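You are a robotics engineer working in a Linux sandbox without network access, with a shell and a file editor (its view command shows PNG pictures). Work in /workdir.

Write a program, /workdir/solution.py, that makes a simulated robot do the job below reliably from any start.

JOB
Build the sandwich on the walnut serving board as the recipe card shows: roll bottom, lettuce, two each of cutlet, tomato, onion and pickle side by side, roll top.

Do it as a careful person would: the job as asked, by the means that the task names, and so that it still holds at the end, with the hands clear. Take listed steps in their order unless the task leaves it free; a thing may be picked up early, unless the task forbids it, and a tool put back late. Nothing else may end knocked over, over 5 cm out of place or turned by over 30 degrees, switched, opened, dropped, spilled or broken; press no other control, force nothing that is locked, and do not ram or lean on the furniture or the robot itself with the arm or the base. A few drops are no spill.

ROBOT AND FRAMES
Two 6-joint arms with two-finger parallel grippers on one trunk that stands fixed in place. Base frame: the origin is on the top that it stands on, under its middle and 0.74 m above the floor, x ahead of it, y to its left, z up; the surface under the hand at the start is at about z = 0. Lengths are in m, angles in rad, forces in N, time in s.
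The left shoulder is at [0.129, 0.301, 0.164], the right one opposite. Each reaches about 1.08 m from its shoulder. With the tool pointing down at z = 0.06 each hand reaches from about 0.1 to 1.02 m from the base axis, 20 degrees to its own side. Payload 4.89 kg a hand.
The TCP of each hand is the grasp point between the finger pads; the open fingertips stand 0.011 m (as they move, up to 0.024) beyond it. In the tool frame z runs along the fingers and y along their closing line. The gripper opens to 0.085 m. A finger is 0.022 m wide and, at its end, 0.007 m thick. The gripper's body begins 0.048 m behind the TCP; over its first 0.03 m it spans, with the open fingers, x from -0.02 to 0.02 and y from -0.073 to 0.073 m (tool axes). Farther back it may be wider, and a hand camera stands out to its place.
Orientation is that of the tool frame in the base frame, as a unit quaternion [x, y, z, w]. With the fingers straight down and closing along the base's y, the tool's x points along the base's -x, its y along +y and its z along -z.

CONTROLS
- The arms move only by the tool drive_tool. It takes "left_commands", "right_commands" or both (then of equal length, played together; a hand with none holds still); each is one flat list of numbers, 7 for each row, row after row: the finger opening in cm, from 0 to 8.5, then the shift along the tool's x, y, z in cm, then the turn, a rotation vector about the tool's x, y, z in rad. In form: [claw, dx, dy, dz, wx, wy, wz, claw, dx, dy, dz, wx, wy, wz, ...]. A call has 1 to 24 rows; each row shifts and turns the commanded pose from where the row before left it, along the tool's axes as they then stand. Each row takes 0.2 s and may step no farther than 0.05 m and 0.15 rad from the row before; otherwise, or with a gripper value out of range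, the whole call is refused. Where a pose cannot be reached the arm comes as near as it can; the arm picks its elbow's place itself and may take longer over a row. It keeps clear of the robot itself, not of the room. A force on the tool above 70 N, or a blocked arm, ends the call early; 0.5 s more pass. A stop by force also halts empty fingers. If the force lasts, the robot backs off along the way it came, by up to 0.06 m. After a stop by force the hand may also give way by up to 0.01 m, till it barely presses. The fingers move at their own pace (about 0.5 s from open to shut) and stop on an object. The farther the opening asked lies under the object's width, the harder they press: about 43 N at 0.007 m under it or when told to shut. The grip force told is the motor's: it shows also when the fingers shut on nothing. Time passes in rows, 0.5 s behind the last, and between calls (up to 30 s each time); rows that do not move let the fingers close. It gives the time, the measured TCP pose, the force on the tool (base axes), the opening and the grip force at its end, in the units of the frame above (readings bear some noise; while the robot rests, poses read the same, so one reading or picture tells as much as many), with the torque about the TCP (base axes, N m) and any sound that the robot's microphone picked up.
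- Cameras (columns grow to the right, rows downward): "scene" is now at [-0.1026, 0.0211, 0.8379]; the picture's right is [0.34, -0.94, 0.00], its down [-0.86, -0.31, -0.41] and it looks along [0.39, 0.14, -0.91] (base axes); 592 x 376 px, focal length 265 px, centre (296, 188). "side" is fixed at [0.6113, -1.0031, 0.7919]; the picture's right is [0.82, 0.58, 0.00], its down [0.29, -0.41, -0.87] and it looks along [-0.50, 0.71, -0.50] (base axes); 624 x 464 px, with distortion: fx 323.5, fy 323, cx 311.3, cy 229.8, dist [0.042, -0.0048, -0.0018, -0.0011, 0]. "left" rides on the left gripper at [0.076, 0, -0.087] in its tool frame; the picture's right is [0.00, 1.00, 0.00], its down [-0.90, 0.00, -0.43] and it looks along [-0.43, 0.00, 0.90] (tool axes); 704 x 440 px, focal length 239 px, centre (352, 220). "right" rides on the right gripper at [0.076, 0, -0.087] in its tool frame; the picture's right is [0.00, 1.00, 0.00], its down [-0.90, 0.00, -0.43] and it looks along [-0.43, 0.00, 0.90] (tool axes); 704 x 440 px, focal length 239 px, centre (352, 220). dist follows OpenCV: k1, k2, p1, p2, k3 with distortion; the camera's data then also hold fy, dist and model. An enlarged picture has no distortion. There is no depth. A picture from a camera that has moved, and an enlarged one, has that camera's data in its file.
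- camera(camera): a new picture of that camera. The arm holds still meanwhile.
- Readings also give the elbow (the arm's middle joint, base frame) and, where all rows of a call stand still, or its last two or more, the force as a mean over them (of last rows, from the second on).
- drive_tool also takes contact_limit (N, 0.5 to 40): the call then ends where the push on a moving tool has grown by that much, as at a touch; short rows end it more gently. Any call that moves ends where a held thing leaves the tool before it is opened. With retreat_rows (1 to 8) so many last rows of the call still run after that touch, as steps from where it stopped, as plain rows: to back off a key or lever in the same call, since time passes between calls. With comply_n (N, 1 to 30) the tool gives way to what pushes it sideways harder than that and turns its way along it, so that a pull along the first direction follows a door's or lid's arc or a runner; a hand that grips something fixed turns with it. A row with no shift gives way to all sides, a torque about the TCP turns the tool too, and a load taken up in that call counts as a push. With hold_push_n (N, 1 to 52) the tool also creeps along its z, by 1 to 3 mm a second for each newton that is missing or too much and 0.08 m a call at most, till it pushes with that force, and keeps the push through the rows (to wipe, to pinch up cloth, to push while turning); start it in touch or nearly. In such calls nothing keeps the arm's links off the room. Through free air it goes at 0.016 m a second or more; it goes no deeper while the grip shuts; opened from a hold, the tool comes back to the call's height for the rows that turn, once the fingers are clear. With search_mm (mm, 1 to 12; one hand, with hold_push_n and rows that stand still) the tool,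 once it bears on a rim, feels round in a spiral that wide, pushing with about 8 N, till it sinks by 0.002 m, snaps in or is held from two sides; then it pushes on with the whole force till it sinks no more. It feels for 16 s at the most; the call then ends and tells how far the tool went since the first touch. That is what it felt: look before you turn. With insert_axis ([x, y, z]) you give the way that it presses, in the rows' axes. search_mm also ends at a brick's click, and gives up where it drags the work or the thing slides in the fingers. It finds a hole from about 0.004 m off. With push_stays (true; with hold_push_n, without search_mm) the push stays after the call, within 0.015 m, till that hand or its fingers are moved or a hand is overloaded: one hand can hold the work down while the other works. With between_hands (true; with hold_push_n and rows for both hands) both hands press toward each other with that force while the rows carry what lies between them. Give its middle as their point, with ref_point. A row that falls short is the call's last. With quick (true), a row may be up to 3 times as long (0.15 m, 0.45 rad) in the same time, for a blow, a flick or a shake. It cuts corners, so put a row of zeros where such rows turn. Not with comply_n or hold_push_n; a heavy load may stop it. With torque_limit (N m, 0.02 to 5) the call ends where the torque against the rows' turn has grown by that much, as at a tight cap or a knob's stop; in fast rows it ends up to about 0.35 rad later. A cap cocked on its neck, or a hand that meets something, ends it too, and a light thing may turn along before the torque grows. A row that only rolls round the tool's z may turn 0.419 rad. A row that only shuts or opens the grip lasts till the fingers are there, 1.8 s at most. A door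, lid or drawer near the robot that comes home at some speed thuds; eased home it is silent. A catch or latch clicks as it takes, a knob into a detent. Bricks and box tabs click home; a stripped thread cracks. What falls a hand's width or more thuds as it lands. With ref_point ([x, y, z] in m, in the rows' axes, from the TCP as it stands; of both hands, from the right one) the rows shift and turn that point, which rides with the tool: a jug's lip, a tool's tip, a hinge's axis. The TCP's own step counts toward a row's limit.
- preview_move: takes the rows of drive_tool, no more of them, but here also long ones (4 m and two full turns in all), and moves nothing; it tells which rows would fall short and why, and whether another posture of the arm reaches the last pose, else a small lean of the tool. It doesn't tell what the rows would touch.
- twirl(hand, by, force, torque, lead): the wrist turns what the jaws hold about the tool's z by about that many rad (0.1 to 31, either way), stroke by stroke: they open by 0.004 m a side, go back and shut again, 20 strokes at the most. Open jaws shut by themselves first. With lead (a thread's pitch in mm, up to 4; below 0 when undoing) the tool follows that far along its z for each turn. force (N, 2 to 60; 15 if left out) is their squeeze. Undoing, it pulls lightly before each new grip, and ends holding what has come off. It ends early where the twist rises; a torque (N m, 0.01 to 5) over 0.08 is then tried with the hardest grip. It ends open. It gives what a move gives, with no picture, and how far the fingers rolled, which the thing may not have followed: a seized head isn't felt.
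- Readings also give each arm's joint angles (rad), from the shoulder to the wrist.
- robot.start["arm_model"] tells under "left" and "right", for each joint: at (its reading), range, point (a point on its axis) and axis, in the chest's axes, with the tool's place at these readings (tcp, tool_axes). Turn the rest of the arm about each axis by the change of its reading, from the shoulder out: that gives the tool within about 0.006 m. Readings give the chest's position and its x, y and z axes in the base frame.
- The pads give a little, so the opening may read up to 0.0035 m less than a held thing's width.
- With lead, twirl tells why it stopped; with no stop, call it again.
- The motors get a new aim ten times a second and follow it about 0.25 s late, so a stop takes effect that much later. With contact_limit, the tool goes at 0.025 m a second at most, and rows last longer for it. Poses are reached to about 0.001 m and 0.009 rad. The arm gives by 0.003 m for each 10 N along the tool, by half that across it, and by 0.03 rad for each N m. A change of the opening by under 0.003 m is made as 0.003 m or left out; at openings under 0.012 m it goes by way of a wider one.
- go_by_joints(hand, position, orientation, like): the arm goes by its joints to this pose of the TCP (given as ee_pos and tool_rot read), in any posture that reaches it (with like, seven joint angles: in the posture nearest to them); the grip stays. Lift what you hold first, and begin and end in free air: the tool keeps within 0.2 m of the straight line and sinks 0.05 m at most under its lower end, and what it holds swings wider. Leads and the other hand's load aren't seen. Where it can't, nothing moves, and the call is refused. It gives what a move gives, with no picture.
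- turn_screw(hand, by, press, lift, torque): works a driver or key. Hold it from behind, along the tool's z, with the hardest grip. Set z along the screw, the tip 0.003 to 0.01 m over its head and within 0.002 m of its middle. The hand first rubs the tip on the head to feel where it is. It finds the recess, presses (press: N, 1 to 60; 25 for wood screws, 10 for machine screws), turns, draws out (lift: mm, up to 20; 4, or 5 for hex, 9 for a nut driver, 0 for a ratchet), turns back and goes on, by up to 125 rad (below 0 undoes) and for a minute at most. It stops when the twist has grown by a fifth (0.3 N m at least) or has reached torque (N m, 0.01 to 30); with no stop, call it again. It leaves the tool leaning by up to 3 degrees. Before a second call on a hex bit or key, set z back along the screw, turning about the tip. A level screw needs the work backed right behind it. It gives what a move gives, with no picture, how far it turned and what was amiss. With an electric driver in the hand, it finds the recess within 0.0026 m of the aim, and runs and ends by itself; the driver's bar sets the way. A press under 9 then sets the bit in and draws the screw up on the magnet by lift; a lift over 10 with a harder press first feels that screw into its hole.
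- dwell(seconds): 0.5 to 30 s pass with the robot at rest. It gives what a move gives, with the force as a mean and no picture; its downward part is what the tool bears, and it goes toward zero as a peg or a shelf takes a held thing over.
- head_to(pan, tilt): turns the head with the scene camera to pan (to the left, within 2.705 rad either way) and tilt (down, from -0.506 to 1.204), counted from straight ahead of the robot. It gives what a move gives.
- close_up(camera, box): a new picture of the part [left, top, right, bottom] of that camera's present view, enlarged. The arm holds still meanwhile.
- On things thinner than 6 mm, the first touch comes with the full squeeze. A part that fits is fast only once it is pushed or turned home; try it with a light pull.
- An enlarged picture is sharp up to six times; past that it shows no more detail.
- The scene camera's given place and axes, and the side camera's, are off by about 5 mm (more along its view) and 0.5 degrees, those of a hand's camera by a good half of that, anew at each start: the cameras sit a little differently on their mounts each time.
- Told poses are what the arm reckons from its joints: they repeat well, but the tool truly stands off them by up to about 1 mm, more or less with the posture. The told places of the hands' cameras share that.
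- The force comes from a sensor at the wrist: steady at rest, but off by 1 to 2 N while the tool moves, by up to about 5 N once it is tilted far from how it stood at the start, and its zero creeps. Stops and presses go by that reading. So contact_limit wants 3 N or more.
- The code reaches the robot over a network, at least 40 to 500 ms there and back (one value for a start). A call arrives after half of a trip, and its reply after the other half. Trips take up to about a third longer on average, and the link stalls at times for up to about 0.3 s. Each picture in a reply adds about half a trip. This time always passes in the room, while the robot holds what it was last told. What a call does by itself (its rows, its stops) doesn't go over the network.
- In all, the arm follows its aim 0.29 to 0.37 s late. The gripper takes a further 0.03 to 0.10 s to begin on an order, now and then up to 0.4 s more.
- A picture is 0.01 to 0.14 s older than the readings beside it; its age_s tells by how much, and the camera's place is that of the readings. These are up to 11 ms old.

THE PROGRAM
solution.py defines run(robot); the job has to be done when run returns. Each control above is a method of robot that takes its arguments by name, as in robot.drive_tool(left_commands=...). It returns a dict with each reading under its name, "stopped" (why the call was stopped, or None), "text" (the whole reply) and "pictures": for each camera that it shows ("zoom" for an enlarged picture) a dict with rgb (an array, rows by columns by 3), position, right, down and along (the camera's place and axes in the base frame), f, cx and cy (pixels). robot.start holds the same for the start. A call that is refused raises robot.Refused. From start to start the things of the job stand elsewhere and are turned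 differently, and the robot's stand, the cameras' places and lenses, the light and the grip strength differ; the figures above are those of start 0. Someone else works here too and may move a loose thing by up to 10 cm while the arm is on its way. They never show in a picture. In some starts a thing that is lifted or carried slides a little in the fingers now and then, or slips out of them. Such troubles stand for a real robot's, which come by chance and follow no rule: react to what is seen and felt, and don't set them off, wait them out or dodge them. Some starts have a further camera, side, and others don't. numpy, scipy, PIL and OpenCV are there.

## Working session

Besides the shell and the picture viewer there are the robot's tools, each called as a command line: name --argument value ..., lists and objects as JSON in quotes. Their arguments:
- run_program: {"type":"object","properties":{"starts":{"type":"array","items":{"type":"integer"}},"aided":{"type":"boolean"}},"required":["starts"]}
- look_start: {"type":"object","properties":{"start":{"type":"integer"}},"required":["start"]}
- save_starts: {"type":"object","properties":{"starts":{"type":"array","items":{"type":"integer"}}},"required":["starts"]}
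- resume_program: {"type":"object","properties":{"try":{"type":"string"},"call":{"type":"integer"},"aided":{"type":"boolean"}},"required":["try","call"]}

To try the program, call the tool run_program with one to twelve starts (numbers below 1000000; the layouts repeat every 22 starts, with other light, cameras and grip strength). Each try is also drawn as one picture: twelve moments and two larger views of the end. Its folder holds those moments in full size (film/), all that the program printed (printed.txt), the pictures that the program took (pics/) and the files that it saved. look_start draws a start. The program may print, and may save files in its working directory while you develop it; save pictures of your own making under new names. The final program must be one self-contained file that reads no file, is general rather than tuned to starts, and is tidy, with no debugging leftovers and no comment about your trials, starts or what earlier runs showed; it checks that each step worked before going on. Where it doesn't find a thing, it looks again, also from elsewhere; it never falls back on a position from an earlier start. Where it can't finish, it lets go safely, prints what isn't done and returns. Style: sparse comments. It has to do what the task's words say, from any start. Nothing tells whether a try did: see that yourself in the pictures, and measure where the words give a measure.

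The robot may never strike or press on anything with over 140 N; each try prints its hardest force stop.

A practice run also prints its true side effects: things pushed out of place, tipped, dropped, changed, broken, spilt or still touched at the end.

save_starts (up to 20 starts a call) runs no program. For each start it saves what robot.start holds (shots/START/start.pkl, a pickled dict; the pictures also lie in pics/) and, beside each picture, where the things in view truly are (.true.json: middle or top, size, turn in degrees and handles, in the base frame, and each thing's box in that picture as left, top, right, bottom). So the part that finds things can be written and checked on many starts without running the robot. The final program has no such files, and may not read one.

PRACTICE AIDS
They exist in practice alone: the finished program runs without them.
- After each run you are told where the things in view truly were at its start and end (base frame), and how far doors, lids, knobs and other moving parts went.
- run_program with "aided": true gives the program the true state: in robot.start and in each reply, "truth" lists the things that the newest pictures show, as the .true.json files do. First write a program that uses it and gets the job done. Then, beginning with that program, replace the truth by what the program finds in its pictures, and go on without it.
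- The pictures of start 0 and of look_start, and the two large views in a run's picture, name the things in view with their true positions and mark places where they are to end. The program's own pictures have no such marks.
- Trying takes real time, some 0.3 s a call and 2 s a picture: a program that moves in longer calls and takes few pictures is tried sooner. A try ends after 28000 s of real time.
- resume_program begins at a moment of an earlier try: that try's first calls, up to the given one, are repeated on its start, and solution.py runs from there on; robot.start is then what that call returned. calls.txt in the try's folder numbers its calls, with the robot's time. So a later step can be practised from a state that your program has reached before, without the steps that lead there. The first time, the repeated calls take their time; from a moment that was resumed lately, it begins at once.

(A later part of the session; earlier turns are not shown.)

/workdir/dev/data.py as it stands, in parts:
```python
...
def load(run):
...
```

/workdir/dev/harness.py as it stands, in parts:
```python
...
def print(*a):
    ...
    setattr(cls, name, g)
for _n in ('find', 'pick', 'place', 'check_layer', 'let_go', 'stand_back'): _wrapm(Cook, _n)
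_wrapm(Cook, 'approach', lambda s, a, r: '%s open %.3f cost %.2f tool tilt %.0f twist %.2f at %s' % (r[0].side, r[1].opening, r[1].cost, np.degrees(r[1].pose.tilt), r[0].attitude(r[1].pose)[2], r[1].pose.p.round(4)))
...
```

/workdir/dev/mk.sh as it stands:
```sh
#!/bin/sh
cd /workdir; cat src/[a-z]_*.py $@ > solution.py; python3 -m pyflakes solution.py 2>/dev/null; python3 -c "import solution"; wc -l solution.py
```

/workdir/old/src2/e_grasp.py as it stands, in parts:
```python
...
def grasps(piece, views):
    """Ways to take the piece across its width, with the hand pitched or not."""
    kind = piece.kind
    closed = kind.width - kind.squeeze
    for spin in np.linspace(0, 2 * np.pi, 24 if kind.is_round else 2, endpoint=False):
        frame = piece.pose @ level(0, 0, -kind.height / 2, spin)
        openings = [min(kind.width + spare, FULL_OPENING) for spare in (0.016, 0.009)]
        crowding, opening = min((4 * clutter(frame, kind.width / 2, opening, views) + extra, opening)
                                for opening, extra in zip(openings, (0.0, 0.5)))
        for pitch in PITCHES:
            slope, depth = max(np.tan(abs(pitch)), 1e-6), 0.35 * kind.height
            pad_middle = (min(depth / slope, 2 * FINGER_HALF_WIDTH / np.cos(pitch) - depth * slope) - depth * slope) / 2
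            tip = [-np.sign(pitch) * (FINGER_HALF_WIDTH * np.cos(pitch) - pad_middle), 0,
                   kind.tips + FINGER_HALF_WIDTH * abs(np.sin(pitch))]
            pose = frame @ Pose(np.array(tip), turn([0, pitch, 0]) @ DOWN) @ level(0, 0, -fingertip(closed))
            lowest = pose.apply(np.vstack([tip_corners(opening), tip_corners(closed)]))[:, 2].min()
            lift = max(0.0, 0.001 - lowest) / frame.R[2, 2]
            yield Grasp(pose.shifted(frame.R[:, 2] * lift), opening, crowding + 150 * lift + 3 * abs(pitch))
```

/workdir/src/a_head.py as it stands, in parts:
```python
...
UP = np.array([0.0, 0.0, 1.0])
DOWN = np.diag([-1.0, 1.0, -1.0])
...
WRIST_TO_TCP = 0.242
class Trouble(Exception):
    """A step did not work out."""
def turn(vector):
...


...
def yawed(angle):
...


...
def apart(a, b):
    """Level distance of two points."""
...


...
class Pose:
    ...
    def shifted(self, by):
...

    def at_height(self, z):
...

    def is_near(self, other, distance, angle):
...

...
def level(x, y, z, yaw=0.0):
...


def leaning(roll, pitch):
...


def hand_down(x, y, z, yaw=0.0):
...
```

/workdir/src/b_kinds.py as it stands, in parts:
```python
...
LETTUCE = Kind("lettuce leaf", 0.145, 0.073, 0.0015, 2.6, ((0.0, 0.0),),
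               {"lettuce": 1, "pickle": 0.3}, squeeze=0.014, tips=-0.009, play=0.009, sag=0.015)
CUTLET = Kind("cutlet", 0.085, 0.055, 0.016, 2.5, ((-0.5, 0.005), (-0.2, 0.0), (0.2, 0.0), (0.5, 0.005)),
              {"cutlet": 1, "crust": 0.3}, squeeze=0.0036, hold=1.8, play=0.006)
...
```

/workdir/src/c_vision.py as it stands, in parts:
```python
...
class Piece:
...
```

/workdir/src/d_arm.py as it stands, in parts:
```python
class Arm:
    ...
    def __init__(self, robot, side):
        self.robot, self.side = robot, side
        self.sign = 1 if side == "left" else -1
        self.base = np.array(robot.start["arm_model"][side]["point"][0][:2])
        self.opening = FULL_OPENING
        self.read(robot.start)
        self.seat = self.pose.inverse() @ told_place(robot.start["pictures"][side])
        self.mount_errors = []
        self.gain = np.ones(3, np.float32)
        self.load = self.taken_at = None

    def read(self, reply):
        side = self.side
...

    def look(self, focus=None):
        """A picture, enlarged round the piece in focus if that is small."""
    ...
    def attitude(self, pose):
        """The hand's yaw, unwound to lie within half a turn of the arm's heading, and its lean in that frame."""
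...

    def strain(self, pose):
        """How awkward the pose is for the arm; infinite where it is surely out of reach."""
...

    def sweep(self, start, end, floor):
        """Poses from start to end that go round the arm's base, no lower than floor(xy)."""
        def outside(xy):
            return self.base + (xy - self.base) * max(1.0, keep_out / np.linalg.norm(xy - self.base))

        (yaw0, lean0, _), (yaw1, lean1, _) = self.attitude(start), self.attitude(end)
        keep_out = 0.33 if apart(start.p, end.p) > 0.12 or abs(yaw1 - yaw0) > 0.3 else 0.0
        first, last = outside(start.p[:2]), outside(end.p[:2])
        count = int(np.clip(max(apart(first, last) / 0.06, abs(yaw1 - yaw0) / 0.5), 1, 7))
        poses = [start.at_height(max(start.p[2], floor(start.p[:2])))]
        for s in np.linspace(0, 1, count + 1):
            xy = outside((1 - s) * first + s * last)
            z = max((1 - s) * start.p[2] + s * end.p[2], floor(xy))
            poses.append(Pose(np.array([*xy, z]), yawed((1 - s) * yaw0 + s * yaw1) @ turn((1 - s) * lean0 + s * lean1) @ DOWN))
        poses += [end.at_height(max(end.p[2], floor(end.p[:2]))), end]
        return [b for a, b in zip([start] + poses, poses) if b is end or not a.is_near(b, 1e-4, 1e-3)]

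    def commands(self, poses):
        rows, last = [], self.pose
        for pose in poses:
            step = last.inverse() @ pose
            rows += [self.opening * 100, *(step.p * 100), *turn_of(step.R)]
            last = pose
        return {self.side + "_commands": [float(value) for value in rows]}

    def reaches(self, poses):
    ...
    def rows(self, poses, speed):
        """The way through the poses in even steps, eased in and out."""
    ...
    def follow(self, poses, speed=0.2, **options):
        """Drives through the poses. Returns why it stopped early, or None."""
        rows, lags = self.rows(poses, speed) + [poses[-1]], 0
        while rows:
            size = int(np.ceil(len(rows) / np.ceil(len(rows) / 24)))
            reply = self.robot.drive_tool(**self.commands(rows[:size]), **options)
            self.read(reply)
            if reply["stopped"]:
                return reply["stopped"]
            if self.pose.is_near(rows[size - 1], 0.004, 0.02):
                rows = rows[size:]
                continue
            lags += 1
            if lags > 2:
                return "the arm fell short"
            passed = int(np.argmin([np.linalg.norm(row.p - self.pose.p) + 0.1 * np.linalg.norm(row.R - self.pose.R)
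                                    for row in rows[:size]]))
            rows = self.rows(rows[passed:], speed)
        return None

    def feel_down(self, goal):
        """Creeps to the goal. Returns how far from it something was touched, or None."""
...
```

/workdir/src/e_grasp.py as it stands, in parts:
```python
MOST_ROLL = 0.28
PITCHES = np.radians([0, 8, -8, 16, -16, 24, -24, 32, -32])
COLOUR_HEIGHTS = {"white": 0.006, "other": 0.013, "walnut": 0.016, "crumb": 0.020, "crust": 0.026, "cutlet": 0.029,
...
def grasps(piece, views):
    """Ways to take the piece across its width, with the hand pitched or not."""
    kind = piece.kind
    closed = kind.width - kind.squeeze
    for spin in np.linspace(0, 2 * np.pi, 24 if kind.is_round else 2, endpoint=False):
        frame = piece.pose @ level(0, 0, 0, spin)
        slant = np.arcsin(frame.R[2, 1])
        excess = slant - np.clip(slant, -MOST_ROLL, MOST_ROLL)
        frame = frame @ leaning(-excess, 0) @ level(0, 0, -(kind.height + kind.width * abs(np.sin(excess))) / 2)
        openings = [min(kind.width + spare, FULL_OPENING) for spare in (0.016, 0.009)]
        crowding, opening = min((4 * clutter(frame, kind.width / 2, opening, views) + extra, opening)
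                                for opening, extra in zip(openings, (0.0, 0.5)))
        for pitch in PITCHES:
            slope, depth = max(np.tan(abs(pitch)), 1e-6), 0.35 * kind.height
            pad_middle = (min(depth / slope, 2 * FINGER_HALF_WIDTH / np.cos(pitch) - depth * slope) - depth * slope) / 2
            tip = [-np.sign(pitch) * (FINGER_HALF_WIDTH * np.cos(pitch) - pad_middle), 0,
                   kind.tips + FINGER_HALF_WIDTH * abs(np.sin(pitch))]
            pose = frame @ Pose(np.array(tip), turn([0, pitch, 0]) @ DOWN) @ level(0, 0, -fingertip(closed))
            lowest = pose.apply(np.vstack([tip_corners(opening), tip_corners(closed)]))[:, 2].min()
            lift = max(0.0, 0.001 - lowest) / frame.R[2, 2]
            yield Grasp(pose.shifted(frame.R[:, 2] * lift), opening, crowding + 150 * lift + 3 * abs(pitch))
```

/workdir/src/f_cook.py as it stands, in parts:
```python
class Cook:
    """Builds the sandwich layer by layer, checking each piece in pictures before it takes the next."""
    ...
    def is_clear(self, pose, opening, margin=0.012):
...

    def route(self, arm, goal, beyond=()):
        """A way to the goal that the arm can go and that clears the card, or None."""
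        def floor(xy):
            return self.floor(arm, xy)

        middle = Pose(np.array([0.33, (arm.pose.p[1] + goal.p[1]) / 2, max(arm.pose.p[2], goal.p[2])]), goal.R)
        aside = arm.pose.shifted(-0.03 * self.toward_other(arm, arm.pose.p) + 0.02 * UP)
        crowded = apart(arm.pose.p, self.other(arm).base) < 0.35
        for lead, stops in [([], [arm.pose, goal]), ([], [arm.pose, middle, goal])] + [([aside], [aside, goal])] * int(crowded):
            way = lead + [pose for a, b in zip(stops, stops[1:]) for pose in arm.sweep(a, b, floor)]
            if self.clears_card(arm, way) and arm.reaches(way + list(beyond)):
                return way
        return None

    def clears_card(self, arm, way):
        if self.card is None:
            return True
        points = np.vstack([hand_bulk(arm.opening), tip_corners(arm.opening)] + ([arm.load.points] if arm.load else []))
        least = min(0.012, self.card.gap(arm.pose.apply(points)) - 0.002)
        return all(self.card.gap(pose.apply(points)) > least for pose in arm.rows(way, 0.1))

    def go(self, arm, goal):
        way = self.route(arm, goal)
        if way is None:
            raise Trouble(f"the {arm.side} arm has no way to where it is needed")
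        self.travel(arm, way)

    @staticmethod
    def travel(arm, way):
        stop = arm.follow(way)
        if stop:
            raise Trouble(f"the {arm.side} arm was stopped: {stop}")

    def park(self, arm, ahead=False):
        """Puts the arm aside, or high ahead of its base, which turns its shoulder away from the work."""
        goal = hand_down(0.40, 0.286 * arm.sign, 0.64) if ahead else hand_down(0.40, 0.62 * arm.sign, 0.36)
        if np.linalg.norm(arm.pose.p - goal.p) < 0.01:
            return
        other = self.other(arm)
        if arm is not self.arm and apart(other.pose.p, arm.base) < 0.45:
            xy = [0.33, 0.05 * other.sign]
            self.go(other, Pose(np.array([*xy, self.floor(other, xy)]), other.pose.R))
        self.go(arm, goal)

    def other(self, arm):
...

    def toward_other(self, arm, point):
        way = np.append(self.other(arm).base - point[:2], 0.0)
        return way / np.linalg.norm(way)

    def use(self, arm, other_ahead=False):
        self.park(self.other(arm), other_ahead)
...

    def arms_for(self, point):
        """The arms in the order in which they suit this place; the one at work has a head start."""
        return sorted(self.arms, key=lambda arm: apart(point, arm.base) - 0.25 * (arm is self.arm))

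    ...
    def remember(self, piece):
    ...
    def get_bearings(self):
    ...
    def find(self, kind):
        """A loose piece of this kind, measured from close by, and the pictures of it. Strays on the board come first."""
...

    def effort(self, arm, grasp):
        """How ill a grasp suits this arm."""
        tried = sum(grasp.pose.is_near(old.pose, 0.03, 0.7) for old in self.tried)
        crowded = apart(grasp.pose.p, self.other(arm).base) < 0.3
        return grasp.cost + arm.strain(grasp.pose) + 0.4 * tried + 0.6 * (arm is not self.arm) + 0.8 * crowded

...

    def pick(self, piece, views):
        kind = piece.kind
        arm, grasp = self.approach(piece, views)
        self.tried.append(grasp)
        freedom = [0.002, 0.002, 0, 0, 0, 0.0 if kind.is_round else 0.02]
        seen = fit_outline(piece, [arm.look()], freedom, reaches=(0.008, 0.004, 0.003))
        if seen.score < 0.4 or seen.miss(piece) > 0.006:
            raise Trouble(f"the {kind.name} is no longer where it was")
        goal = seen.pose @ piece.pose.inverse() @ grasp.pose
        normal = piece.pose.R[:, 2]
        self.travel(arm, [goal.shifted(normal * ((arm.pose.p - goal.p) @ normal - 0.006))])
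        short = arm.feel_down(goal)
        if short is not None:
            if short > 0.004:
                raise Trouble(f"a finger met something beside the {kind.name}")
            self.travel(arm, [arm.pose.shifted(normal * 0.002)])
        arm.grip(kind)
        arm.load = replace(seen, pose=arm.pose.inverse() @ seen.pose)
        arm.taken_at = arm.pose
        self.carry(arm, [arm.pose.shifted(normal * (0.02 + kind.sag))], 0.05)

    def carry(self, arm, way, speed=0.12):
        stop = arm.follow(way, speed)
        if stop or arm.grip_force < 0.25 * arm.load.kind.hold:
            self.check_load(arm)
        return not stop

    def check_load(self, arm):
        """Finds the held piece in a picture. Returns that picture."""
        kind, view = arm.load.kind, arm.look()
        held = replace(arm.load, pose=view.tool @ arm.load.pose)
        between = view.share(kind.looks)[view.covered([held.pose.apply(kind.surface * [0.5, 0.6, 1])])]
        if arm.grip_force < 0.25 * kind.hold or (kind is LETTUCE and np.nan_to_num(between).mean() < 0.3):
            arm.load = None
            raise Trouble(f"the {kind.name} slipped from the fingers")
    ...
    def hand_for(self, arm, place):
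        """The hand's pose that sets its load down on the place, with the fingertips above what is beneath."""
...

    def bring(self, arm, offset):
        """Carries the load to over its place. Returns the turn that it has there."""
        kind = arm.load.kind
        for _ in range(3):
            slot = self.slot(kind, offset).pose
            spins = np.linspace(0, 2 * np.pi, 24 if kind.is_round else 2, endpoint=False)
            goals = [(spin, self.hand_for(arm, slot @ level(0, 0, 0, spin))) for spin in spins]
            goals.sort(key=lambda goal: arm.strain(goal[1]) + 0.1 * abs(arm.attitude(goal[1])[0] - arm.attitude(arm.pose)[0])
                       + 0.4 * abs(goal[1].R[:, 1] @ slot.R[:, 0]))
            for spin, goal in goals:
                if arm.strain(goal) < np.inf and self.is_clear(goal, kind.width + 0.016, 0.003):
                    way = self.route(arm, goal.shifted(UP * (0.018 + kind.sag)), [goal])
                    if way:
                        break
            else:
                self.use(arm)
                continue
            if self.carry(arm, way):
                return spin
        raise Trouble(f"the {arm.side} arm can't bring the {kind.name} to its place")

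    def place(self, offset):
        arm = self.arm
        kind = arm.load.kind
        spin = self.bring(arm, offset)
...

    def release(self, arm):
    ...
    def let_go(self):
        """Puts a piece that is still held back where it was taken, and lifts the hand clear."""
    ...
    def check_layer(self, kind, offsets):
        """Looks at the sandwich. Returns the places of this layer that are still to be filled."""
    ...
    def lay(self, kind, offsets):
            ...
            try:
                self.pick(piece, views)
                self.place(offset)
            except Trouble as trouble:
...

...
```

View /workdir/dev/m1.png

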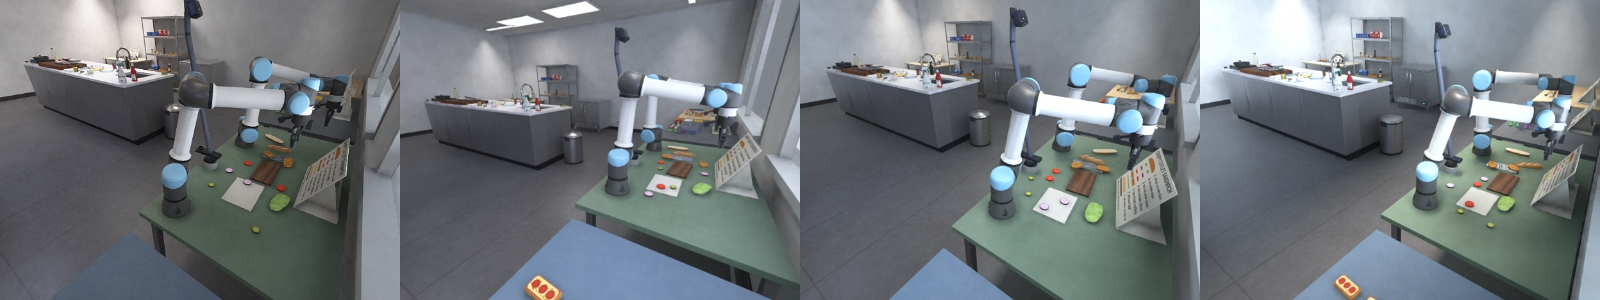

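```bash
cd /workdir && cat > dev/ed.py <<'EOF'
def edit(p,*pairs):
    s=open(p).read()
    for a,b in pairs:
        assert s.count(a)==1,(p,a,s.count(a))
        s=s.replace(a,b)
    open(p,'w').write(s)
def between(p,a,b,new):
    s=open(p).read(); i=s.index(a); j=s.index(b,i) if b else len(s); open(p,'w').write(s[:i]+new+s[j:])
EOF
python3 - <<'EOF'
exec(open('dev/ed.py').read())
p='src/d_arm.py'
between(p,"    def sweep(","    def commands(",'''    def sweep(self, start, end, floor):
        """Poses from start to end that take the wrist round the front of the arm's base, no lower than floor(xy)."""
        (yaw0, lean0, _), (yaw1, lean1, _) = self.attitude(start), self.attitude(end)
        keep_out = 0.31 if apart(start.p, end.p) > 0.12 or abs(yaw1 - yaw0) > 0.3 else 0.0
        x, y = np.linspace(*(xy * max(1.0, keep_out / np.linalg.norm(xy)) for xy in map(self.wrist_place, (start, end))), 60).T
        x = np.where(np.abs(y) < keep_out, np.maximum(x, np.sqrt(np.abs(keep_out ** 2 - y ** 2))), x)
        marks = np.concatenate([[0], np.cumsum(np.hypot(np.diff(x), np.diff(y)))])
        poses = [start.at_height(max(start.p[2], floor(start.p[:2])))]
        for s in np.linspace(0, 1, 1 + int(np.clip(max(marks[-1] / 0.06, abs(yaw1 - yaw0) / 0.5), 1, 6))):
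            R = yawed((1 - s) * yaw0 + s * yaw1) @ turn((1 - s) * lean0 + s * lean1) @ DOWN
            xy = self.base + [np.interp(s * marks[-1], marks, values) for values in (x, y)] + WRIST_TO_TCP * R[:2, 2]
            poses.append(Pose(np.array([*xy, max((1 - s) * start.p[2] + s * end.p[2], floor(xy))]), R))
        poses += [end.at_height(max(end.p[2], floor(end.p[:2]))), end]
        return [b for a, b in zip([start] + poses, poses) if b is end or not a.is_near(b, 1e-4, 1e-3)]

''')
edit(p,("        self.load = self.taken_at = None\n","        self.load = self.taken_at = None\n        self.trail = [self.pose]\n"),
("""            rows = self.rows(rows[passed:], speed)
        return None
""","""            rows = self.rows(rows[passed:], speed)
        self.trail += poses
        return None
"""))
p='src/f_cook.py'
between(p,"    def route(","    def clears_card(",'''    def route(self, arm, goal, beyond=()):
        """A way to the goal that the arm can go and that clears the card, or None."""
        def floor(xy):
            return self.floor(arm, xy)

        middle = Pose(np.array([0.33, (arm.pose.p[1] + goal.p[1]) / 2, max(arm.pose.p[2], goal.p[2])]), goal.R)
        plans = [([], [arm.pose, goal]), ([], [arm.pose, middle, goal])]
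        if self.is_tight(arm.pose):
            back = self.way_back(arm)
            plans.append((back, [back[-1], goal]))
        for lead, stops in plans:
            way = lead + [pose for a, b in zip(stops, stops[1:]) for pose in arm.sweep(a, b, floor)]
            if self.clears_card(arm, way) and arm.reaches(way + list(beyond)):
                return way
        return None

    def is_tight(self, pose):
        """Whether the hand is close to the robot's mast or to an arm's base."""
        return min(apart(pose.p, place) for place in [(0, 0)] + [arm.base for arm in self.arms]) < 0.28

    def way_back(self, arm):
        """The way by which the hand came into a tight place, backwards."""
        way = []
        for pose in arm.trail[::-1]:
            pose = pose.at_height(max(pose.p[2], self.floor(arm, pose.p[:2])))
            if not way or not pose.is_near(way[-1], 0.04, 0.2):
                way.append(pose)
            if len(way) > 8 or not self.is_tight(pose):
                break
        return way

''')
edit(p,("hand_down(0.40, 0.286 * arm.sign, 0.64) if ahead else hand_down(0.40, 0.62 * arm.sign, 0.36)","hand_down(0.40, 0.286 * arm.sign, 0.64) if ahead else hand_down(0.16, 0.76 * arm.sign, 0.36, 1.2 * arm.sign)"),
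('"""Puts the arm aside, or high ahead of its base, which turns its shoulder away from the work."""','"""Puts the arm aside, or high ahead of its base, which turns its shoulder the other way."""'),
("""    def toward_other(self, arm, point):
        way = np.append(self.other(arm).base - point[:2], 0.0)
        return way / np.linalg.norm(way)

""",""),
("""    def arms_for(self, point):""",'''    def parkings(self, arm, point):
        """Whether to park the other arm ahead: first not, then so, where its shoulder may be in the way."""
        return (False, True) if apart(point, self.other(arm).base) < 0.35 else (False,)

    def arms_for(self, point):'''))
between(p,"    def effort(","    def pick(",'''    def effort(self, arm, grasp, slot):
        """How ill a grasp suits this arm, which is to carry the piece to the slot."""
        tried = sum(grasp.pose.is_near(old.pose, 0.03, 0.7) for old in self.tried)
        crowded = sum(max(0.0, 0.35 - apart(point, self.other(arm).base)) for point in (grasp.pose.p, slot.pose.p))
        return grasp.cost + arm.strain(grasp.pose) + 0.4 * tried + 0.6 * (arm is not self.arm) + 8 * crowded

    def approach(self, piece, views, slot):
        """Brings a hand over the piece, ready for the best grasp that an arm can reach with room to spare."""
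        options = [grasp for grasp in grasps(piece, views) if self.is_clear(grasp.pose, grasp.opening, 0.006)]
        back = piece.pose.R[:, 2] * (piece.kind.height + 0.014 + max(0.0, -piece.kind.tips))
        efforts = {arm: {grasp: self.effort(arm, grasp, slot) for grasp in options} for arm in self.arms}
        arms = sorted(self.arms, key=lambda arm: min(efforts[arm].values(), default=0.0))
        for limit, arm in product((3.0, 10.0), arms):
            choice = sorted((grasp for grasp in options if efforts[arm][grasp] < limit), key=efforts[arm].get)
            toward = np.append(self.other(arm).base - piece.pose.p[:2], 0.0)
            room = [yawed(side) @ toward * 0.006 / np.linalg.norm(toward) + UP * z for side, z in ((1, 0), (-1, 0), (-1, 0.07), (1, 0.07))]
            for other_ahead, grasp in product(self.parkings(arm, piece.pose.p), choice[:int(7 * limit)]):
                way = self.route(self.use(arm, other_ahead), grasp.pose.shifted(back), map(grasp.pose.shifted, room))
                if way:
                    arm.opening = grasp.opening
                    self.travel(arm, way)
                    return arm, grasp
        raise Trouble(f"neither arm reaches the {piece.kind.name}")

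''')
edit(p,("map(grasp.pose.shifted, room))","[grasp.pose.shifted(by) for by in room])"),("    def pick(self, piece, views):","    def pick(self, piece, views, slot):"),("self.approach(piece, views)","self.approach(piece, views, slot)"),
("                self.pick(piece, views)\n","                self.pick(piece, views, self.slot(kind, offset))\n"))
between(p,"    def bring(","    def place(",'''    def way_to_slot(self, arm, offset):
        """A way that carries the load to over its place, and the turn that the load has there."""
        kind = arm.load.kind
        slot = self.slot(kind, offset).pose
        spins = np.linspace(0, 2 * np.pi, 16 if kind.is_round else 2, endpoint=False)
        goals = [(spin, self.hand_for(arm, slot @ level(0, 0, 0, spin))) for spin in spins]
        goals.sort(key=lambda goal: arm.strain(goal[1]) + 0.1 * abs(arm.attitude(goal[1])[0] - arm.attitude(arm.pose)[0])
                   + 0.4 * abs(goal[1].R[:, 1] @ slot.R[:, 0]))
        for other_ahead, (spin, goal) in product(self.parkings(arm, slot.p), goals):
            if arm.strain(goal) < np.inf and self.is_clear(goal, kind.width + 0.016, 0.003):
                way = self.route(self.use(arm, other_ahead), goal.shifted(UP * (0.018 + kind.sag)), [goal])
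                if way:
                    return way, spin
        raise Trouble(f"the {arm.side} arm can't bring the {kind.name} to its place")

    def bring(self, arm, offset):
        for _ in range(3):
            way, spin = self.way_to_slot(arm, offset)
            if self.carry(arm, way):
                return spin
        raise Trouble(f"the {arm.side} arm was stopped on its way to the board")

''')
EOF
cat > dev/exp1.py <<'EOF'

def _exp(robot):
    cook = Cook(robot); cook.get_bearings()
    if abs(cook.board.pose.p[1]) < 0.02:
        for i in range(3):
            cook.sightings = [Piece(CUTLET, level(0.206, 0.145, 0.016), 1.0)]
            piece, views = cook.find(CUTLET)
            try:
                cook.pick(piece, views, cook.slot(CUTLET, 0.0)); cook.arm.look(); cook.place(0.0); print('held', i); break
            except Trouble as t:
                print(t); cook.let_go()
        cook.check_layer(CUTLET, [0.0])
    else:
        piece, views = cook.find(LETTUCE)
        cook.pick(piece, views, cook.slot(LETTUCE, 0.0)); arm = cook.arm
        cook.go(arm, Pose(np.array([0.36, -0.48, 0.07]), arm.pose.R)); cook.release(arm)
        cook.sightings = [Piece(LETTUCE, level(0.36, -0.48, 0.002), 1.0)]
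        piece, views = cook.find(LETTUCE); print('dropped, call', _R.calls)
_real_run = _exp
EOF
dev/mk.sh dev/harness.py dev/exp1.py; rm -f log.txt
```

```text
1323 solution.py
```

run_program --starts '[42,64,86,5]' --aided true

```text
start 42: the program ran to its end; ended at 77 s after 46 calls; force stops 0; side effects: none; picture: runs/013_start42/film.png
truly, at the start (base frame, m): roll bottom middle [0.479, 0.448, 0.01], turned 172.0 degrees; lettuce leaf middle [0.501, -0.287, 0.019], its own corners [[0.454, -0.242, 0.017], [0.495, -0.35, 0.018], [0.546, -0.331, 0.018], [0.507, -0.222, 0.017]], 100% lying open; fried cutlet middle [0.206, 0.145, 0.017], turned -102.0 degrees; fried cutlet middle [0.409, 0.182, 0.02], turned -80.0 degrees; tomato slice middle [0.245, -0.283, 0.011], turned 57.0 degrees; tomato slice middle [0.465, -0.005, 0.005], turned 175.0 degrees; red onion slice middle [0.198, -0.035, 0.005], turned -173.0 degrees; red onion slice middle [0.368, -0.465, 0.005], turned 64.0 degrees; pickle chip middle [0.089, -0.233, 0.005], turned -47.0 degrees; pickle chip middle [0.216, -0.386, 0.011], turned 135.0 degrees; roll top middle [0.302, 0.315, 0.013], turned -4.0 degrees; walnut serving board middle [0.35, 0.0, 0.008], turned -90.0 degrees; recipe card middle [0.627, 0.031, 0.133], turned -96.0 degrees; white prep mat middle [0.29, -0.275, 0.003], turned -90.0 degrees
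truly, at the end (base frame, m): roll bottom middle [0.479, 0.448, 0.01], turned 172.0 degrees; lettuce leaf middle [0.501, -0.287, 0.019], its own corners [[0.454, -0.242, 0.017], [0.495, -0.35, 0.018], [0.546, -0.331, 0.018], [0.507, -0.222, 0.017]], 100% lying open; fried cutlet middle [0.351, 0.004, 0.024], turned 180.0 degrees; fried cutlet middle [0.409, 0.182, 0.02], turned -80.0 degrees; tomato slice middle [0.245, -0.283, 0.011], turned 57.0 degrees; tomato slice middle [0.465, -0.005, 0.005], turned 175.0 degrees; red onion slice middle [0.198, -0.035, 0.005], turned -173.0 degrees; red onion slice middle [0.368, -0.465, 0.005], turned 64.0 degrees; pickle chip middle [0.089, -0.233, 0.005], turned -47.0 degrees; pickle chip middle [0.216, -0.386, 0.011], turned 135.0 degrees; roll top middle [0.302, 0.315, 0.013], turned -4.0 degrees; walnut serving board middle [0.35, 0.0, 0.008], turned -90.0 degrees; white prep mat middle [0.29, -0.275, 0.003], turned -90.0 degrees; small draining rack middle [0.301, 0.207, 0.007], turned -83.0 degrees; recipe card middle [0.627, 0.031, 0.133], turned -96.0 degrees; upturned relish dish middle [0.501, -0.288, 0.01], turned -70.0 degrees
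72 held 0

start 64: the program ran to its end; ended at 129 s after 84 calls; force stops 0; side effects: none; picture: runs/013_start64/film.png
truly, at the start (base frame, m): roll bottom middle [0.478, 0.448, 0.01], turned 172.0 degrees; lettuce leaf middle [0.501, -0.287, 0.019], its own corners [[0.454, -0.242, 0.017], [0.495, -0.35, 0.018], [0.546, -0.331, 0.018], [0.507, -0.222, 0.017]], 100% lying open; fried cutlet middle [0.206, 0.145, 0.017], turned -102.0 degrees; fried cutlet middle [0.409, 0.182, 0.02], turned -80.0 degrees; tomato slice middle [0.245, -0.283, 0.011], turned 57.0 degrees; tomato slice middle [0.465, -0.005, 0.005], turned 175.0 degrees; red onion slice middle [0.198, -0.035, 0.005], turned -173.0 degrees; red onion slice middle [0.368, -0.465, 0.005], turned 64.0 degrees; pickle chip middle [0.089, -0.233, 0.005], turned -47.0 degrees; pickle chip middle [0.216, -0.386, 0.011], turned 135.0 degrees; roll top middle [0.302, 0.315, 0.013], turned -4.0 degrees; walnut serving board middle [0.35, 0.0, 0.008], turned -90.0 degrees; recipe card middle [0.627, 0.032, 0.133], turned -96.0 degrees
truly, at the end (base frame, m): roll bottom middle [0.478, 0.448, 0.01], turned 172.0 degrees; lettuce leaf middle [0.501, -0.287, 0.019], its own corners [[0.454, -0.242, 0.017], [0.495, -0.35, 0.018], [0.546, -0.331, 0.018], [0.507, -0.222, 0.017]], 100% lying open; fried cutlet middle [0.349, 0.001, 0.024], turned -179.0 degrees; fried cutlet middle [0.409, 0.182, 0.02], turned -80.0 degrees; tomato slice middle [0.245, -0.283, 0.011], turned 57.0 degrees; tomato slice middle [0.465, -0.005, 0.005], turned 175.0 degrees; red onion slice middle [0.198, -0.035, 0.005], turned -173.0 degrees; red onion slice middle [0.368, -0.465, 0.005], turned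 64.0 degrees; pickle chip middle [0.089, -0.233, 0.005], turned -47.0 degrees; pickle chip middle [0.216, -0.386, 0.011], turned 135.0 degrees; roll top middle [0.302, 0.315, 0.013], turned -4.0 degrees; walnut serving board middle [0.35, 0.0, 0.008], turned -90.0 degrees; recipe card middle [0.627, 0.032, 0.133], turned -96.0 degrees; small draining rack middle [0.301, 0.208, 0.007], turned -83.0 degrees; white prep mat middle [0.29, -0.275, 0.003], turned -90.0 degrees
57 the cutlet slipped from the fingers
84 the cutlet slipped from the fingers
124 held 2

start 86: the program ran to its end; ended at 114 s after 83 calls; force stops 0; side effects: none; picture: runs/013_start86/film.png
truly, at the start (base frame, m): roll bottom middle [0.479, 0.448, 0.01], turned 172.0 degrees; lettuce leaf middle [0.501, -0.287, 0.019], its own corners [[0.454, -0.242, 0.017], [0.495, -0.35, 0.018], [0.546, -0.331, 0.018], [0.507, -0.222, 0.017]], 100% lying open; fried cutlet middle [0.206, 0.145, 0.017], turned -102.0 degrees; fried cutlet middle [0.409, 0.182, 0.02], turned -80.0 degrees; tomato slice middle [0.245, -0.283, 0.011], turned 57.0 degrees; tomato slice middle [0.465, -0.005, 0.005], turned 175.0 degrees; red onion slice middle [0.198, -0.035, 0.005], turned -173.0 degrees; red onion slice middle [0.368, -0.465, 0.005], turned 64.0 degrees; pickle chip middle [0.089, -0.233, 0.005], turned -47.0 degrees; pickle chip middle [0.216, -0.386, 0.011], turned 135.0 degrees; roll top middle [0.302, 0.315, 0.013], turned -4.0 degrees; walnut serving board middle [0.35, 0.0, 0.008], turned -90.0 degrees; recipe card middle [0.627, 0.031, 0.133], turned -96.0 degrees; white prep mat middle [0.29, -0.275, 0.003], turned -90.0 degrees
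truly, at the end (base frame, m): roll bottom middle [0.479, 0.448, 0.01], turned 172.0 degrees; lettuce leaf middle [0.501, -0.287, 0.019], its own corners [[0.454, -0.242, 0.017], [0.495, -0.35, 0.018], [0.546, -0.331, 0.018], [0.507, -0.222, 0.017]], 100% lying open; fried cutlet middle [0.203, 0.139, 0.015], turned -104.0 degrees; fried cutlet middle [0.41, 0.182, 0.02], turned -80.0 degrees; tomato slice middle [0.245, -0.283, 0.011], turned 57.0 degrees; tomato slice middle [0.465, -0.005, 0.005], turned 175.0 degrees; red onion slice middle [0.198, -0.035, 0.005], turned -173.0 degrees; red onion slice middle [0.368, -0.465, 0.005], turned 64.0 degrees; pickle chip middle [0.089, -0.233, 0.005], turned -47.0 degrees; pickle chip middle [0.216, -0.386, 0.011], turned 135.0 degrees; roll top middle [0.302, 0.315, 0.013], turned -4.0 degrees; walnut serving board middle [0.35, 0.0, 0.008], turned -90.0 degrees; recipe card middle [0.627, 0.031, 0.133], turned -96.0 degrees; small draining rack middle [0.301, 0.208, 0.007], turned -83.0 degrees; white prep mat middle [0.29, -0.275, 0.003], turned -90.0 degrees
58 the cutlet slipped from the fingers
82 the cutlet slipped from the fingers
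107 the cutlet slipped from the fingers

start 5: the program ran to its end; ended at 63 s after 36 calls; force stops 0; side effects: hero lettuce is still touched; picture: runs/013_start5/film.png
truly, at the start (base frame, m): roll bottom middle [0.228, 0.632, 0.01], turned -125.0 degrees; lettuce leaf middle [0.523, -0.107, 0.019], its own corners [[0.512, -0.043, 0.017], [0.482, -0.155, 0.018], [0.535, -0.169, 0.018], [0.566, -0.058, 0.017]], 100% lying open; fried cutlet middle [0.203, 0.328, 0.015], turned -65.0 degrees; fried cutlet middle [0.38, 0.338, 0.021], turned -8.0 degrees; tomato slice middle [0.149, -0.188, 0.005], turned -154.0 degrees; tomato slice middle [0.118, -0.053, 0.005], turned 3.0 degrees; red onion slice middle [0.333, -0.186, 0.011], turned -16.0 degrees; red onion slice middle [0.468, 0.122, 0.005], turned -106.0 degrees; pickle chip middle [0.345, -0.03, 0.011], turned -104.0 degrees; pickle chip middle [0.245, 0.152, 0.005], turned -5.0 degrees; roll top middle [0.381, 0.461, 0.013], turned -2.0 degrees; walnut serving board middle [0.35, 0.15, 0.008], turned -90.0 degrees; recipe card middle [0.634, 0.204, 0.133], turned -92.0 degrees; white prep mat middle [0.305, -0.138, 0.003], turned -95.0 degrees; small draining rack middle [0.332, 0.359, 0.007], turned -94.0 degrees
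truly, at the end (base frame, m): roll bottom middle [0.228, 0.632, 0.01], turned -125.0 degrees; lettuce leaf middle [0.533, -0.107, 0.046], its own corners [[0.52, -0.05, 0.034], [0.504, -0.147, 0.022], [0.554, -0.16, 0.041], [0.573, -0.063, 0.048]], 87% lying open; fried cutlet middle [0.203, 0.328, 0.015], turned -65.0 degrees; fried cutlet middle [0.38, 0.338, 0.021], turned -8.0 degrees; tomato slice middle [0.149, -0.188, 0.005], turned -154.0 degrees; tomato slice middle [0.118, -0.053, 0.005], turned 3.0 degrees; red onion slice middle [0.333, -0.186, 0.011], turned -16.0 degrees; red onion slice middle [0.468, 0.122, 0.005], turned -106.0 degrees; pickle chip middle [0.345, -0.03, 0.011], turned -104.0 degrees; pickle chip middle [0.245, 0.152, 0.005], turned -5.0 degrees; roll top middle [0.381, 0.461, 0.013], turned -2.0 degrees; walnut serving board middle [0.35, 0.15, 0.008], turned -90.0 degrees; upturned relish dish middle [0.523, -0.107, 0.01], turned -105.0 degrees; white prep mat middle [0.305, -0.138, 0.003], turned -95.0 degrees; recipe card middle [0.634, 0.204, 0.133], turned -92.0 degrees; pepperoni pizza slice middle [0.11, -0.965, 0.01], turned -4.0 degrees
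Traceback (most recent call last):
  File "solution.py", line 1300, in run
    try: _real_run(_R)
         ~~~~~~~~~^^^^
  File "solution.py", line 1320, in _exp
    cook.go(arm, Pose(np.array([0.36, -0.48, 0.07]), arm.pose.R)); cook.release(arm)
    ~~~~~~~^^^^^^^^^^^^^^^^^^^^^^^^^^^^^^^^^^^^^^^^^^^^^^^^^^^^^^
  File "solution.py", line 846, in go
    raise Trouble(f"the {arm.side} arm has no way to where it is needed")
<run_path>.Trouble: the left arm has no way to where it is needed
```

```bash
cd /workdir && python3 - <<'EOF'
exec(open('dev/ed.py').read())
edit('src/e_grasp.py',("MOST_ROLL = 0.28\n",""),("""        frame = piece.pose @ level(0, 0, 0, spin)
        slant = np.arcsin(frame.R[2, 1])
        excess = slant - np.clip(slant, -MOST_ROLL, MOST_ROLL)
        frame = frame @ leaning(-excess, 0) @ level(0, 0, -(kind.height + kind.width * abs(np.sin(excess))) / 2)
""","""        frame = piece.pose @ level(0, 0, -kind.height / 2, spin)
"""))
p='src/f_cook.py'
edit(p,("    def pick(self, piece, views, slot):\n","    def seize(self, piece, views, slot):\n        \"\"\"Takes hold of the piece where it lies.\"\"\"\n"),
("""        arm.taken_at = arm.pose
        self.carry(arm, [arm.pose.shifted(normal * (0.02 + kind.sag))], 0.05)
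""",'''        arm.taken_at = arm.pose
        return arm

    def pick(self, piece, views, slot):
        arm = self.seize(piece, views, slot)
        self.carry(arm, [arm.pose.shifted(piece.pose.R[:, 2] * (0.02 + piece.kind.sag))], 0.05)

    def ease_down(self, piece, views, slot):
        """Slides a piece that leans too much for a firm hold off what it leans on."""
        arm = self.seize(piece, views, slot)
        downhill = piece.pose.R[:, 2] * [1, 1, 0]
        downhill *= 0.75 * piece.kind.width / np.linalg.norm(downhill)
        arm.follow([arm.pose.shifted(downhill)], 0.02, contact_limit=4.0)
        self.release(arm)
        self.remember(replace(piece, pose=piece.pose.shifted(downhill)))
'''),
("""                self.pick(piece, views, self.slot(kind, offset))
""","""                if not kind.is_round and abs(piece.pose.R[2, 1]) > 0.24 and self.setbacks % 3 < 2:
                    self.setbacks += 1
                    self.ease_down(piece, views, self.slot(kind, offset))
                    continue
                self.pick(piece, views, self.slot(kind, offset))
"""))
edit('dev/exp1.py',("            try:\n","            if abs(piece.pose.R[2, 1]) > 0.24:\n                cook.ease_down(piece, views, cook.slot(CUTLET, 0.0)); piece, views = cook.find(CUTLET)\n            try:\n"),
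("np.array([0.36, -0.48, 0.07])","np.array([0.42, 0.64, 0.07])"),("level(0.36, -0.48, 0.002)","level(0.42, 0.64, 0.002)"))
edit('dev/harness.py',("'find', 'pick',","'find', 'pick', 'ease_down',"))
EOF
dev/mk.sh dev/harness.py dev/exp1.py; rm -f log.txt
```

```text
1339 solution.py
```

run_program --starts '[64,86,5]' --aided true

```text
start 64: the program ran to its end; ended at 161 s after 103 calls; force stops 0; side effects: none; picture: runs/014_start64/film.png
truly, at the start (base frame, m): roll bottom middle [0.478, 0.448, 0.01], turned 172.0 degrees; lettuce leaf middle [0.501, -0.287, 0.019], its own corners [[0.454, -0.242, 0.017], [0.495, -0.35, 0.018], [0.546, -0.331, 0.018], [0.507, -0.222, 0.017]], 100% lying open; fried cutlet middle [0.206, 0.145, 0.017], turned -102.0 degrees; fried cutlet middle [0.409, 0.182, 0.02], turned -80.0 degrees; tomato slice middle [0.245, -0.283, 0.011], turned 57.0 degrees; tomato slice middle [0.465, -0.005, 0.005], turned 175.0 degrees; red onion slice middle [0.198, -0.035, 0.005], turned -173.0 degrees; red onion slice middle [0.368, -0.465, 0.005], turned 64.0 degrees; pickle chip middle [0.089, -0.233, 0.005], turned -47.0 degrees; pickle chip middle [0.216, -0.386, 0.011], turned 135.0 degrees; roll top middle [0.302, 0.315, 0.013], turned -4.0 degrees; walnut serving board middle [0.35, 0.0, 0.008], turned -90.0 degrees; recipe card middle [0.627, 0.032, 0.133], turned -96.0 degrees
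truly, at the end (base frame, m): roll bottom middle [0.478, 0.448, 0.01], turned 172.0 degrees; lettuce leaf middle [0.501, -0.287, 0.019], its own corners [[0.454, -0.242, 0.017], [0.495, -0.35, 0.018], [0.546, -0.331, 0.018], [0.507, -0.222, 0.017]], 100% lying open; fried cutlet middle [0.204, 0.13, 0.008], turned -102.0 degrees; fried cutlet middle [0.41, 0.182, 0.02], turned -80.0 degrees; tomato slice middle [0.245, -0.283, 0.011], turned 57.0 degrees; tomato slice middle [0.465, -0.005, 0.005], turned 175.0 degrees; red onion slice middle [0.198, -0.035, 0.005], turned -173.0 degrees; red onion slice middle [0.368, -0.465, 0.005], turned 64.0 degrees; pickle chip middle [0.089, -0.233, 0.005], turned -47.0 degrees; pickle chip middle [0.216, -0.386, 0.011], turned 135.0 degrees; roll top middle [0.302, 0.315, 0.013], turned -4.0 degrees; walnut serving board middle [0.35, 0.0, 0.008], turned -90.0 degrees; recipe card middle [0.627, 0.032, 0.133], turned -96.0 degrees; small draining rack middle [0.302, 0.209, 0.007], turned -84.0 degrees; white prep mat middle [0.29, -0.275, 0.003], turned -90.0 degrees
86 the cutlet slipped from the fingers
132 a finger met something beside the cutlet
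153 a finger met something beside the cutlet

start 86: the program ran to its end; ended at 140 s after 99 calls; force stops 0; side effects: none; picture: runs/014_start86/film.png
truly, at the start (base frame, m): roll bottom middle [0.479, 0.448, 0.01], turned 172.0 degrees; lettuce leaf middle [0.501, -0.287, 0.019], its own corners [[0.454, -0.242, 0.017], [0.495, -0.35, 0.018], [0.546, -0.331, 0.018], [0.507, -0.222, 0.017]], 100% lying open; fried cutlet middle [0.206, 0.145, 0.017], turned -102.0 degrees; fried cutlet middle [0.409, 0.182, 0.02], turned -80.0 degrees; tomato slice middle [0.245, -0.283, 0.011], turned 57.0 degrees; tomato slice middle [0.465, -0.005, 0.005], turned 175.0 degrees; red onion slice middle [0.198, -0.035, 0.005], turned -173.0 degrees; red onion slice middle [0.368, -0.465, 0.005], turned 64.0 degrees; pickle chip middle [0.089, -0.233, 0.005], turned -47.0 degrees; pickle chip middle [0.216, -0.386, 0.011], turned 135.0 degrees; roll top middle [0.302, 0.315, 0.013], turned -4.0 degrees; walnut serving board middle [0.35, 0.0, 0.008], turned -90.0 degrees; recipe card middle [0.627, 0.031, 0.133], turned -96.0 degrees; white prep mat middle [0.29, -0.275, 0.003], turned -90.0 degrees
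truly, at the end (base frame, m): roll bottom middle [0.479, 0.448, 0.01], turned 172.0 degrees; lettuce leaf middle [0.501, -0.287, 0.019], its own corners [[0.454, -0.242, 0.017], [0.495, -0.35, 0.018], [0.546, -0.331, 0.018], [0.507, -0.222, 0.017]], 100% lying open; fried cutlet middle [0.348, 0.004, 0.024], turned -179.0 degrees; fried cutlet middle [0.41, 0.182, 0.02], turned -80.0 degrees; tomato slice middle [0.245, -0.283, 0.011], turned 57.0 degrees; tomato slice middle [0.465, -0.005, 0.005], turned 175.0 degrees; red onion slice middle [0.198, -0.035, 0.005], turned -173.0 degrees; red onion slice middle [0.368, -0.465, 0.005], turned 64.0 degrees; pickle chip middle [0.089, -0.233, 0.005], turned -47.0 degrees; pickle chip middle [0.216, -0.386, 0.011], turned 135.0 degrees; roll top middle [0.302, 0.315, 0.013], turned -4.0 degrees; walnut serving board middle [0.35, 0.0, 0.008], turned -90.0 degrees; recipe card middle [0.627, 0.031, 0.133], turned -96.0 degrees; small draining rack middle [0.302, 0.208, 0.007], turned -83.0 degrees; upturned relish dish middle [0.501, -0.288, 0.01], turned -70.0 degrees; white prep mat middle [0.29, -0.275, 0.003], turned -90.0 degrees
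79 the cutlet slipped from the fingers
136 held 1

start 5: the program ran to its end; ended at 80 s after 45 calls; force stops 0; side effects: none; picture: runs/014_start5/film.png
truly, at the start (base frame, m): roll bottom middle [0.228, 0.632, 0.01], turned -125.0 degrees; lettuce leaf middle [0.523, -0.107, 0.019], its own corners [[0.512, -0.043, 0.017], [0.482, -0.155, 0.018], [0.535, -0.169, 0.018], [0.566, -0.058, 0.017]], 100% lying open; fried cutlet middle [0.203, 0.328, 0.015], turned -65.0 degrees; fried cutlet middle [0.38, 0.338, 0.021], turned -8.0 degrees; tomato slice middle [0.149, -0.188, 0.005], turned -154.0 degrees; tomato slice middle [0.118, -0.053, 0.005], turned 3.0 degrees; red onion slice middle [0.333, -0.186, 0.011], turned -16.0 degrees; red onion slice middle [0.468, 0.122, 0.005], turned -106.0 degrees; pickle chip middle [0.345, -0.03, 0.011], turned -104.0 degrees; pickle chip middle [0.245, 0.152, 0.005], turned -5.0 degrees; roll top middle [0.381, 0.461, 0.013], turned -2.0 degrees; walnut serving board middle [0.35, 0.15, 0.008], turned -90.0 degrees; recipe card middle [0.634, 0.204, 0.133], turned -92.0 degrees; white prep mat middle [0.305, -0.138, 0.003], turned -95.0 degrees; small draining rack middle [0.332, 0.359, 0.007], turned -94.0 degrees
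truly, at the end (base frame, m): roll bottom middle [0.228, 0.632, 0.01], turned -125.0 degrees; lettuce leaf middle [0.42, 0.646, 0.001], its own corners [[0.4, 0.708, 0.002], [0.385, 0.593, 0.001], [0.439, 0.585, 0.002], [0.456, 0.7, 0.001]], 100% lying open; fried cutlet middle [0.203, 0.328, 0.015], turned -65.0 degrees; fried cutlet middle [0.38, 0.338, 0.021], turned -8.0 degrees; tomato slice middle [0.149, -0.188, 0.005], turned -154.0 degrees; tomato slice middle [0.118, -0.053, 0.005], turned 3.0 degrees; red onion slice middle [0.333, -0.186, 0.011], turned -16.0 degrees; red onion slice middle [0.468, 0.122, 0.005], turned -106.0 degrees; pickle chip middle [0.345, -0.03, 0.011], turned -104.0 degrees; pickle chip middle [0.245, 0.152, 0.005], turned -5.0 degrees; roll top middle [0.381, 0.461, 0.013], turned -2.0 degrees; walnut serving board middle [0.35, 0.15, 0.008], turned -90.0 degrees; small draining rack middle [0.332, 0.359, 0.007], turned -94.0 degrees; pepperoni pizza slice middle [0.11, -0.965, 0.01], turned -4.0 degrees; basil pizza slice middle [0.26, -0.965, 0.01], turned 4.0 degrees
80 dropped, call 45
```

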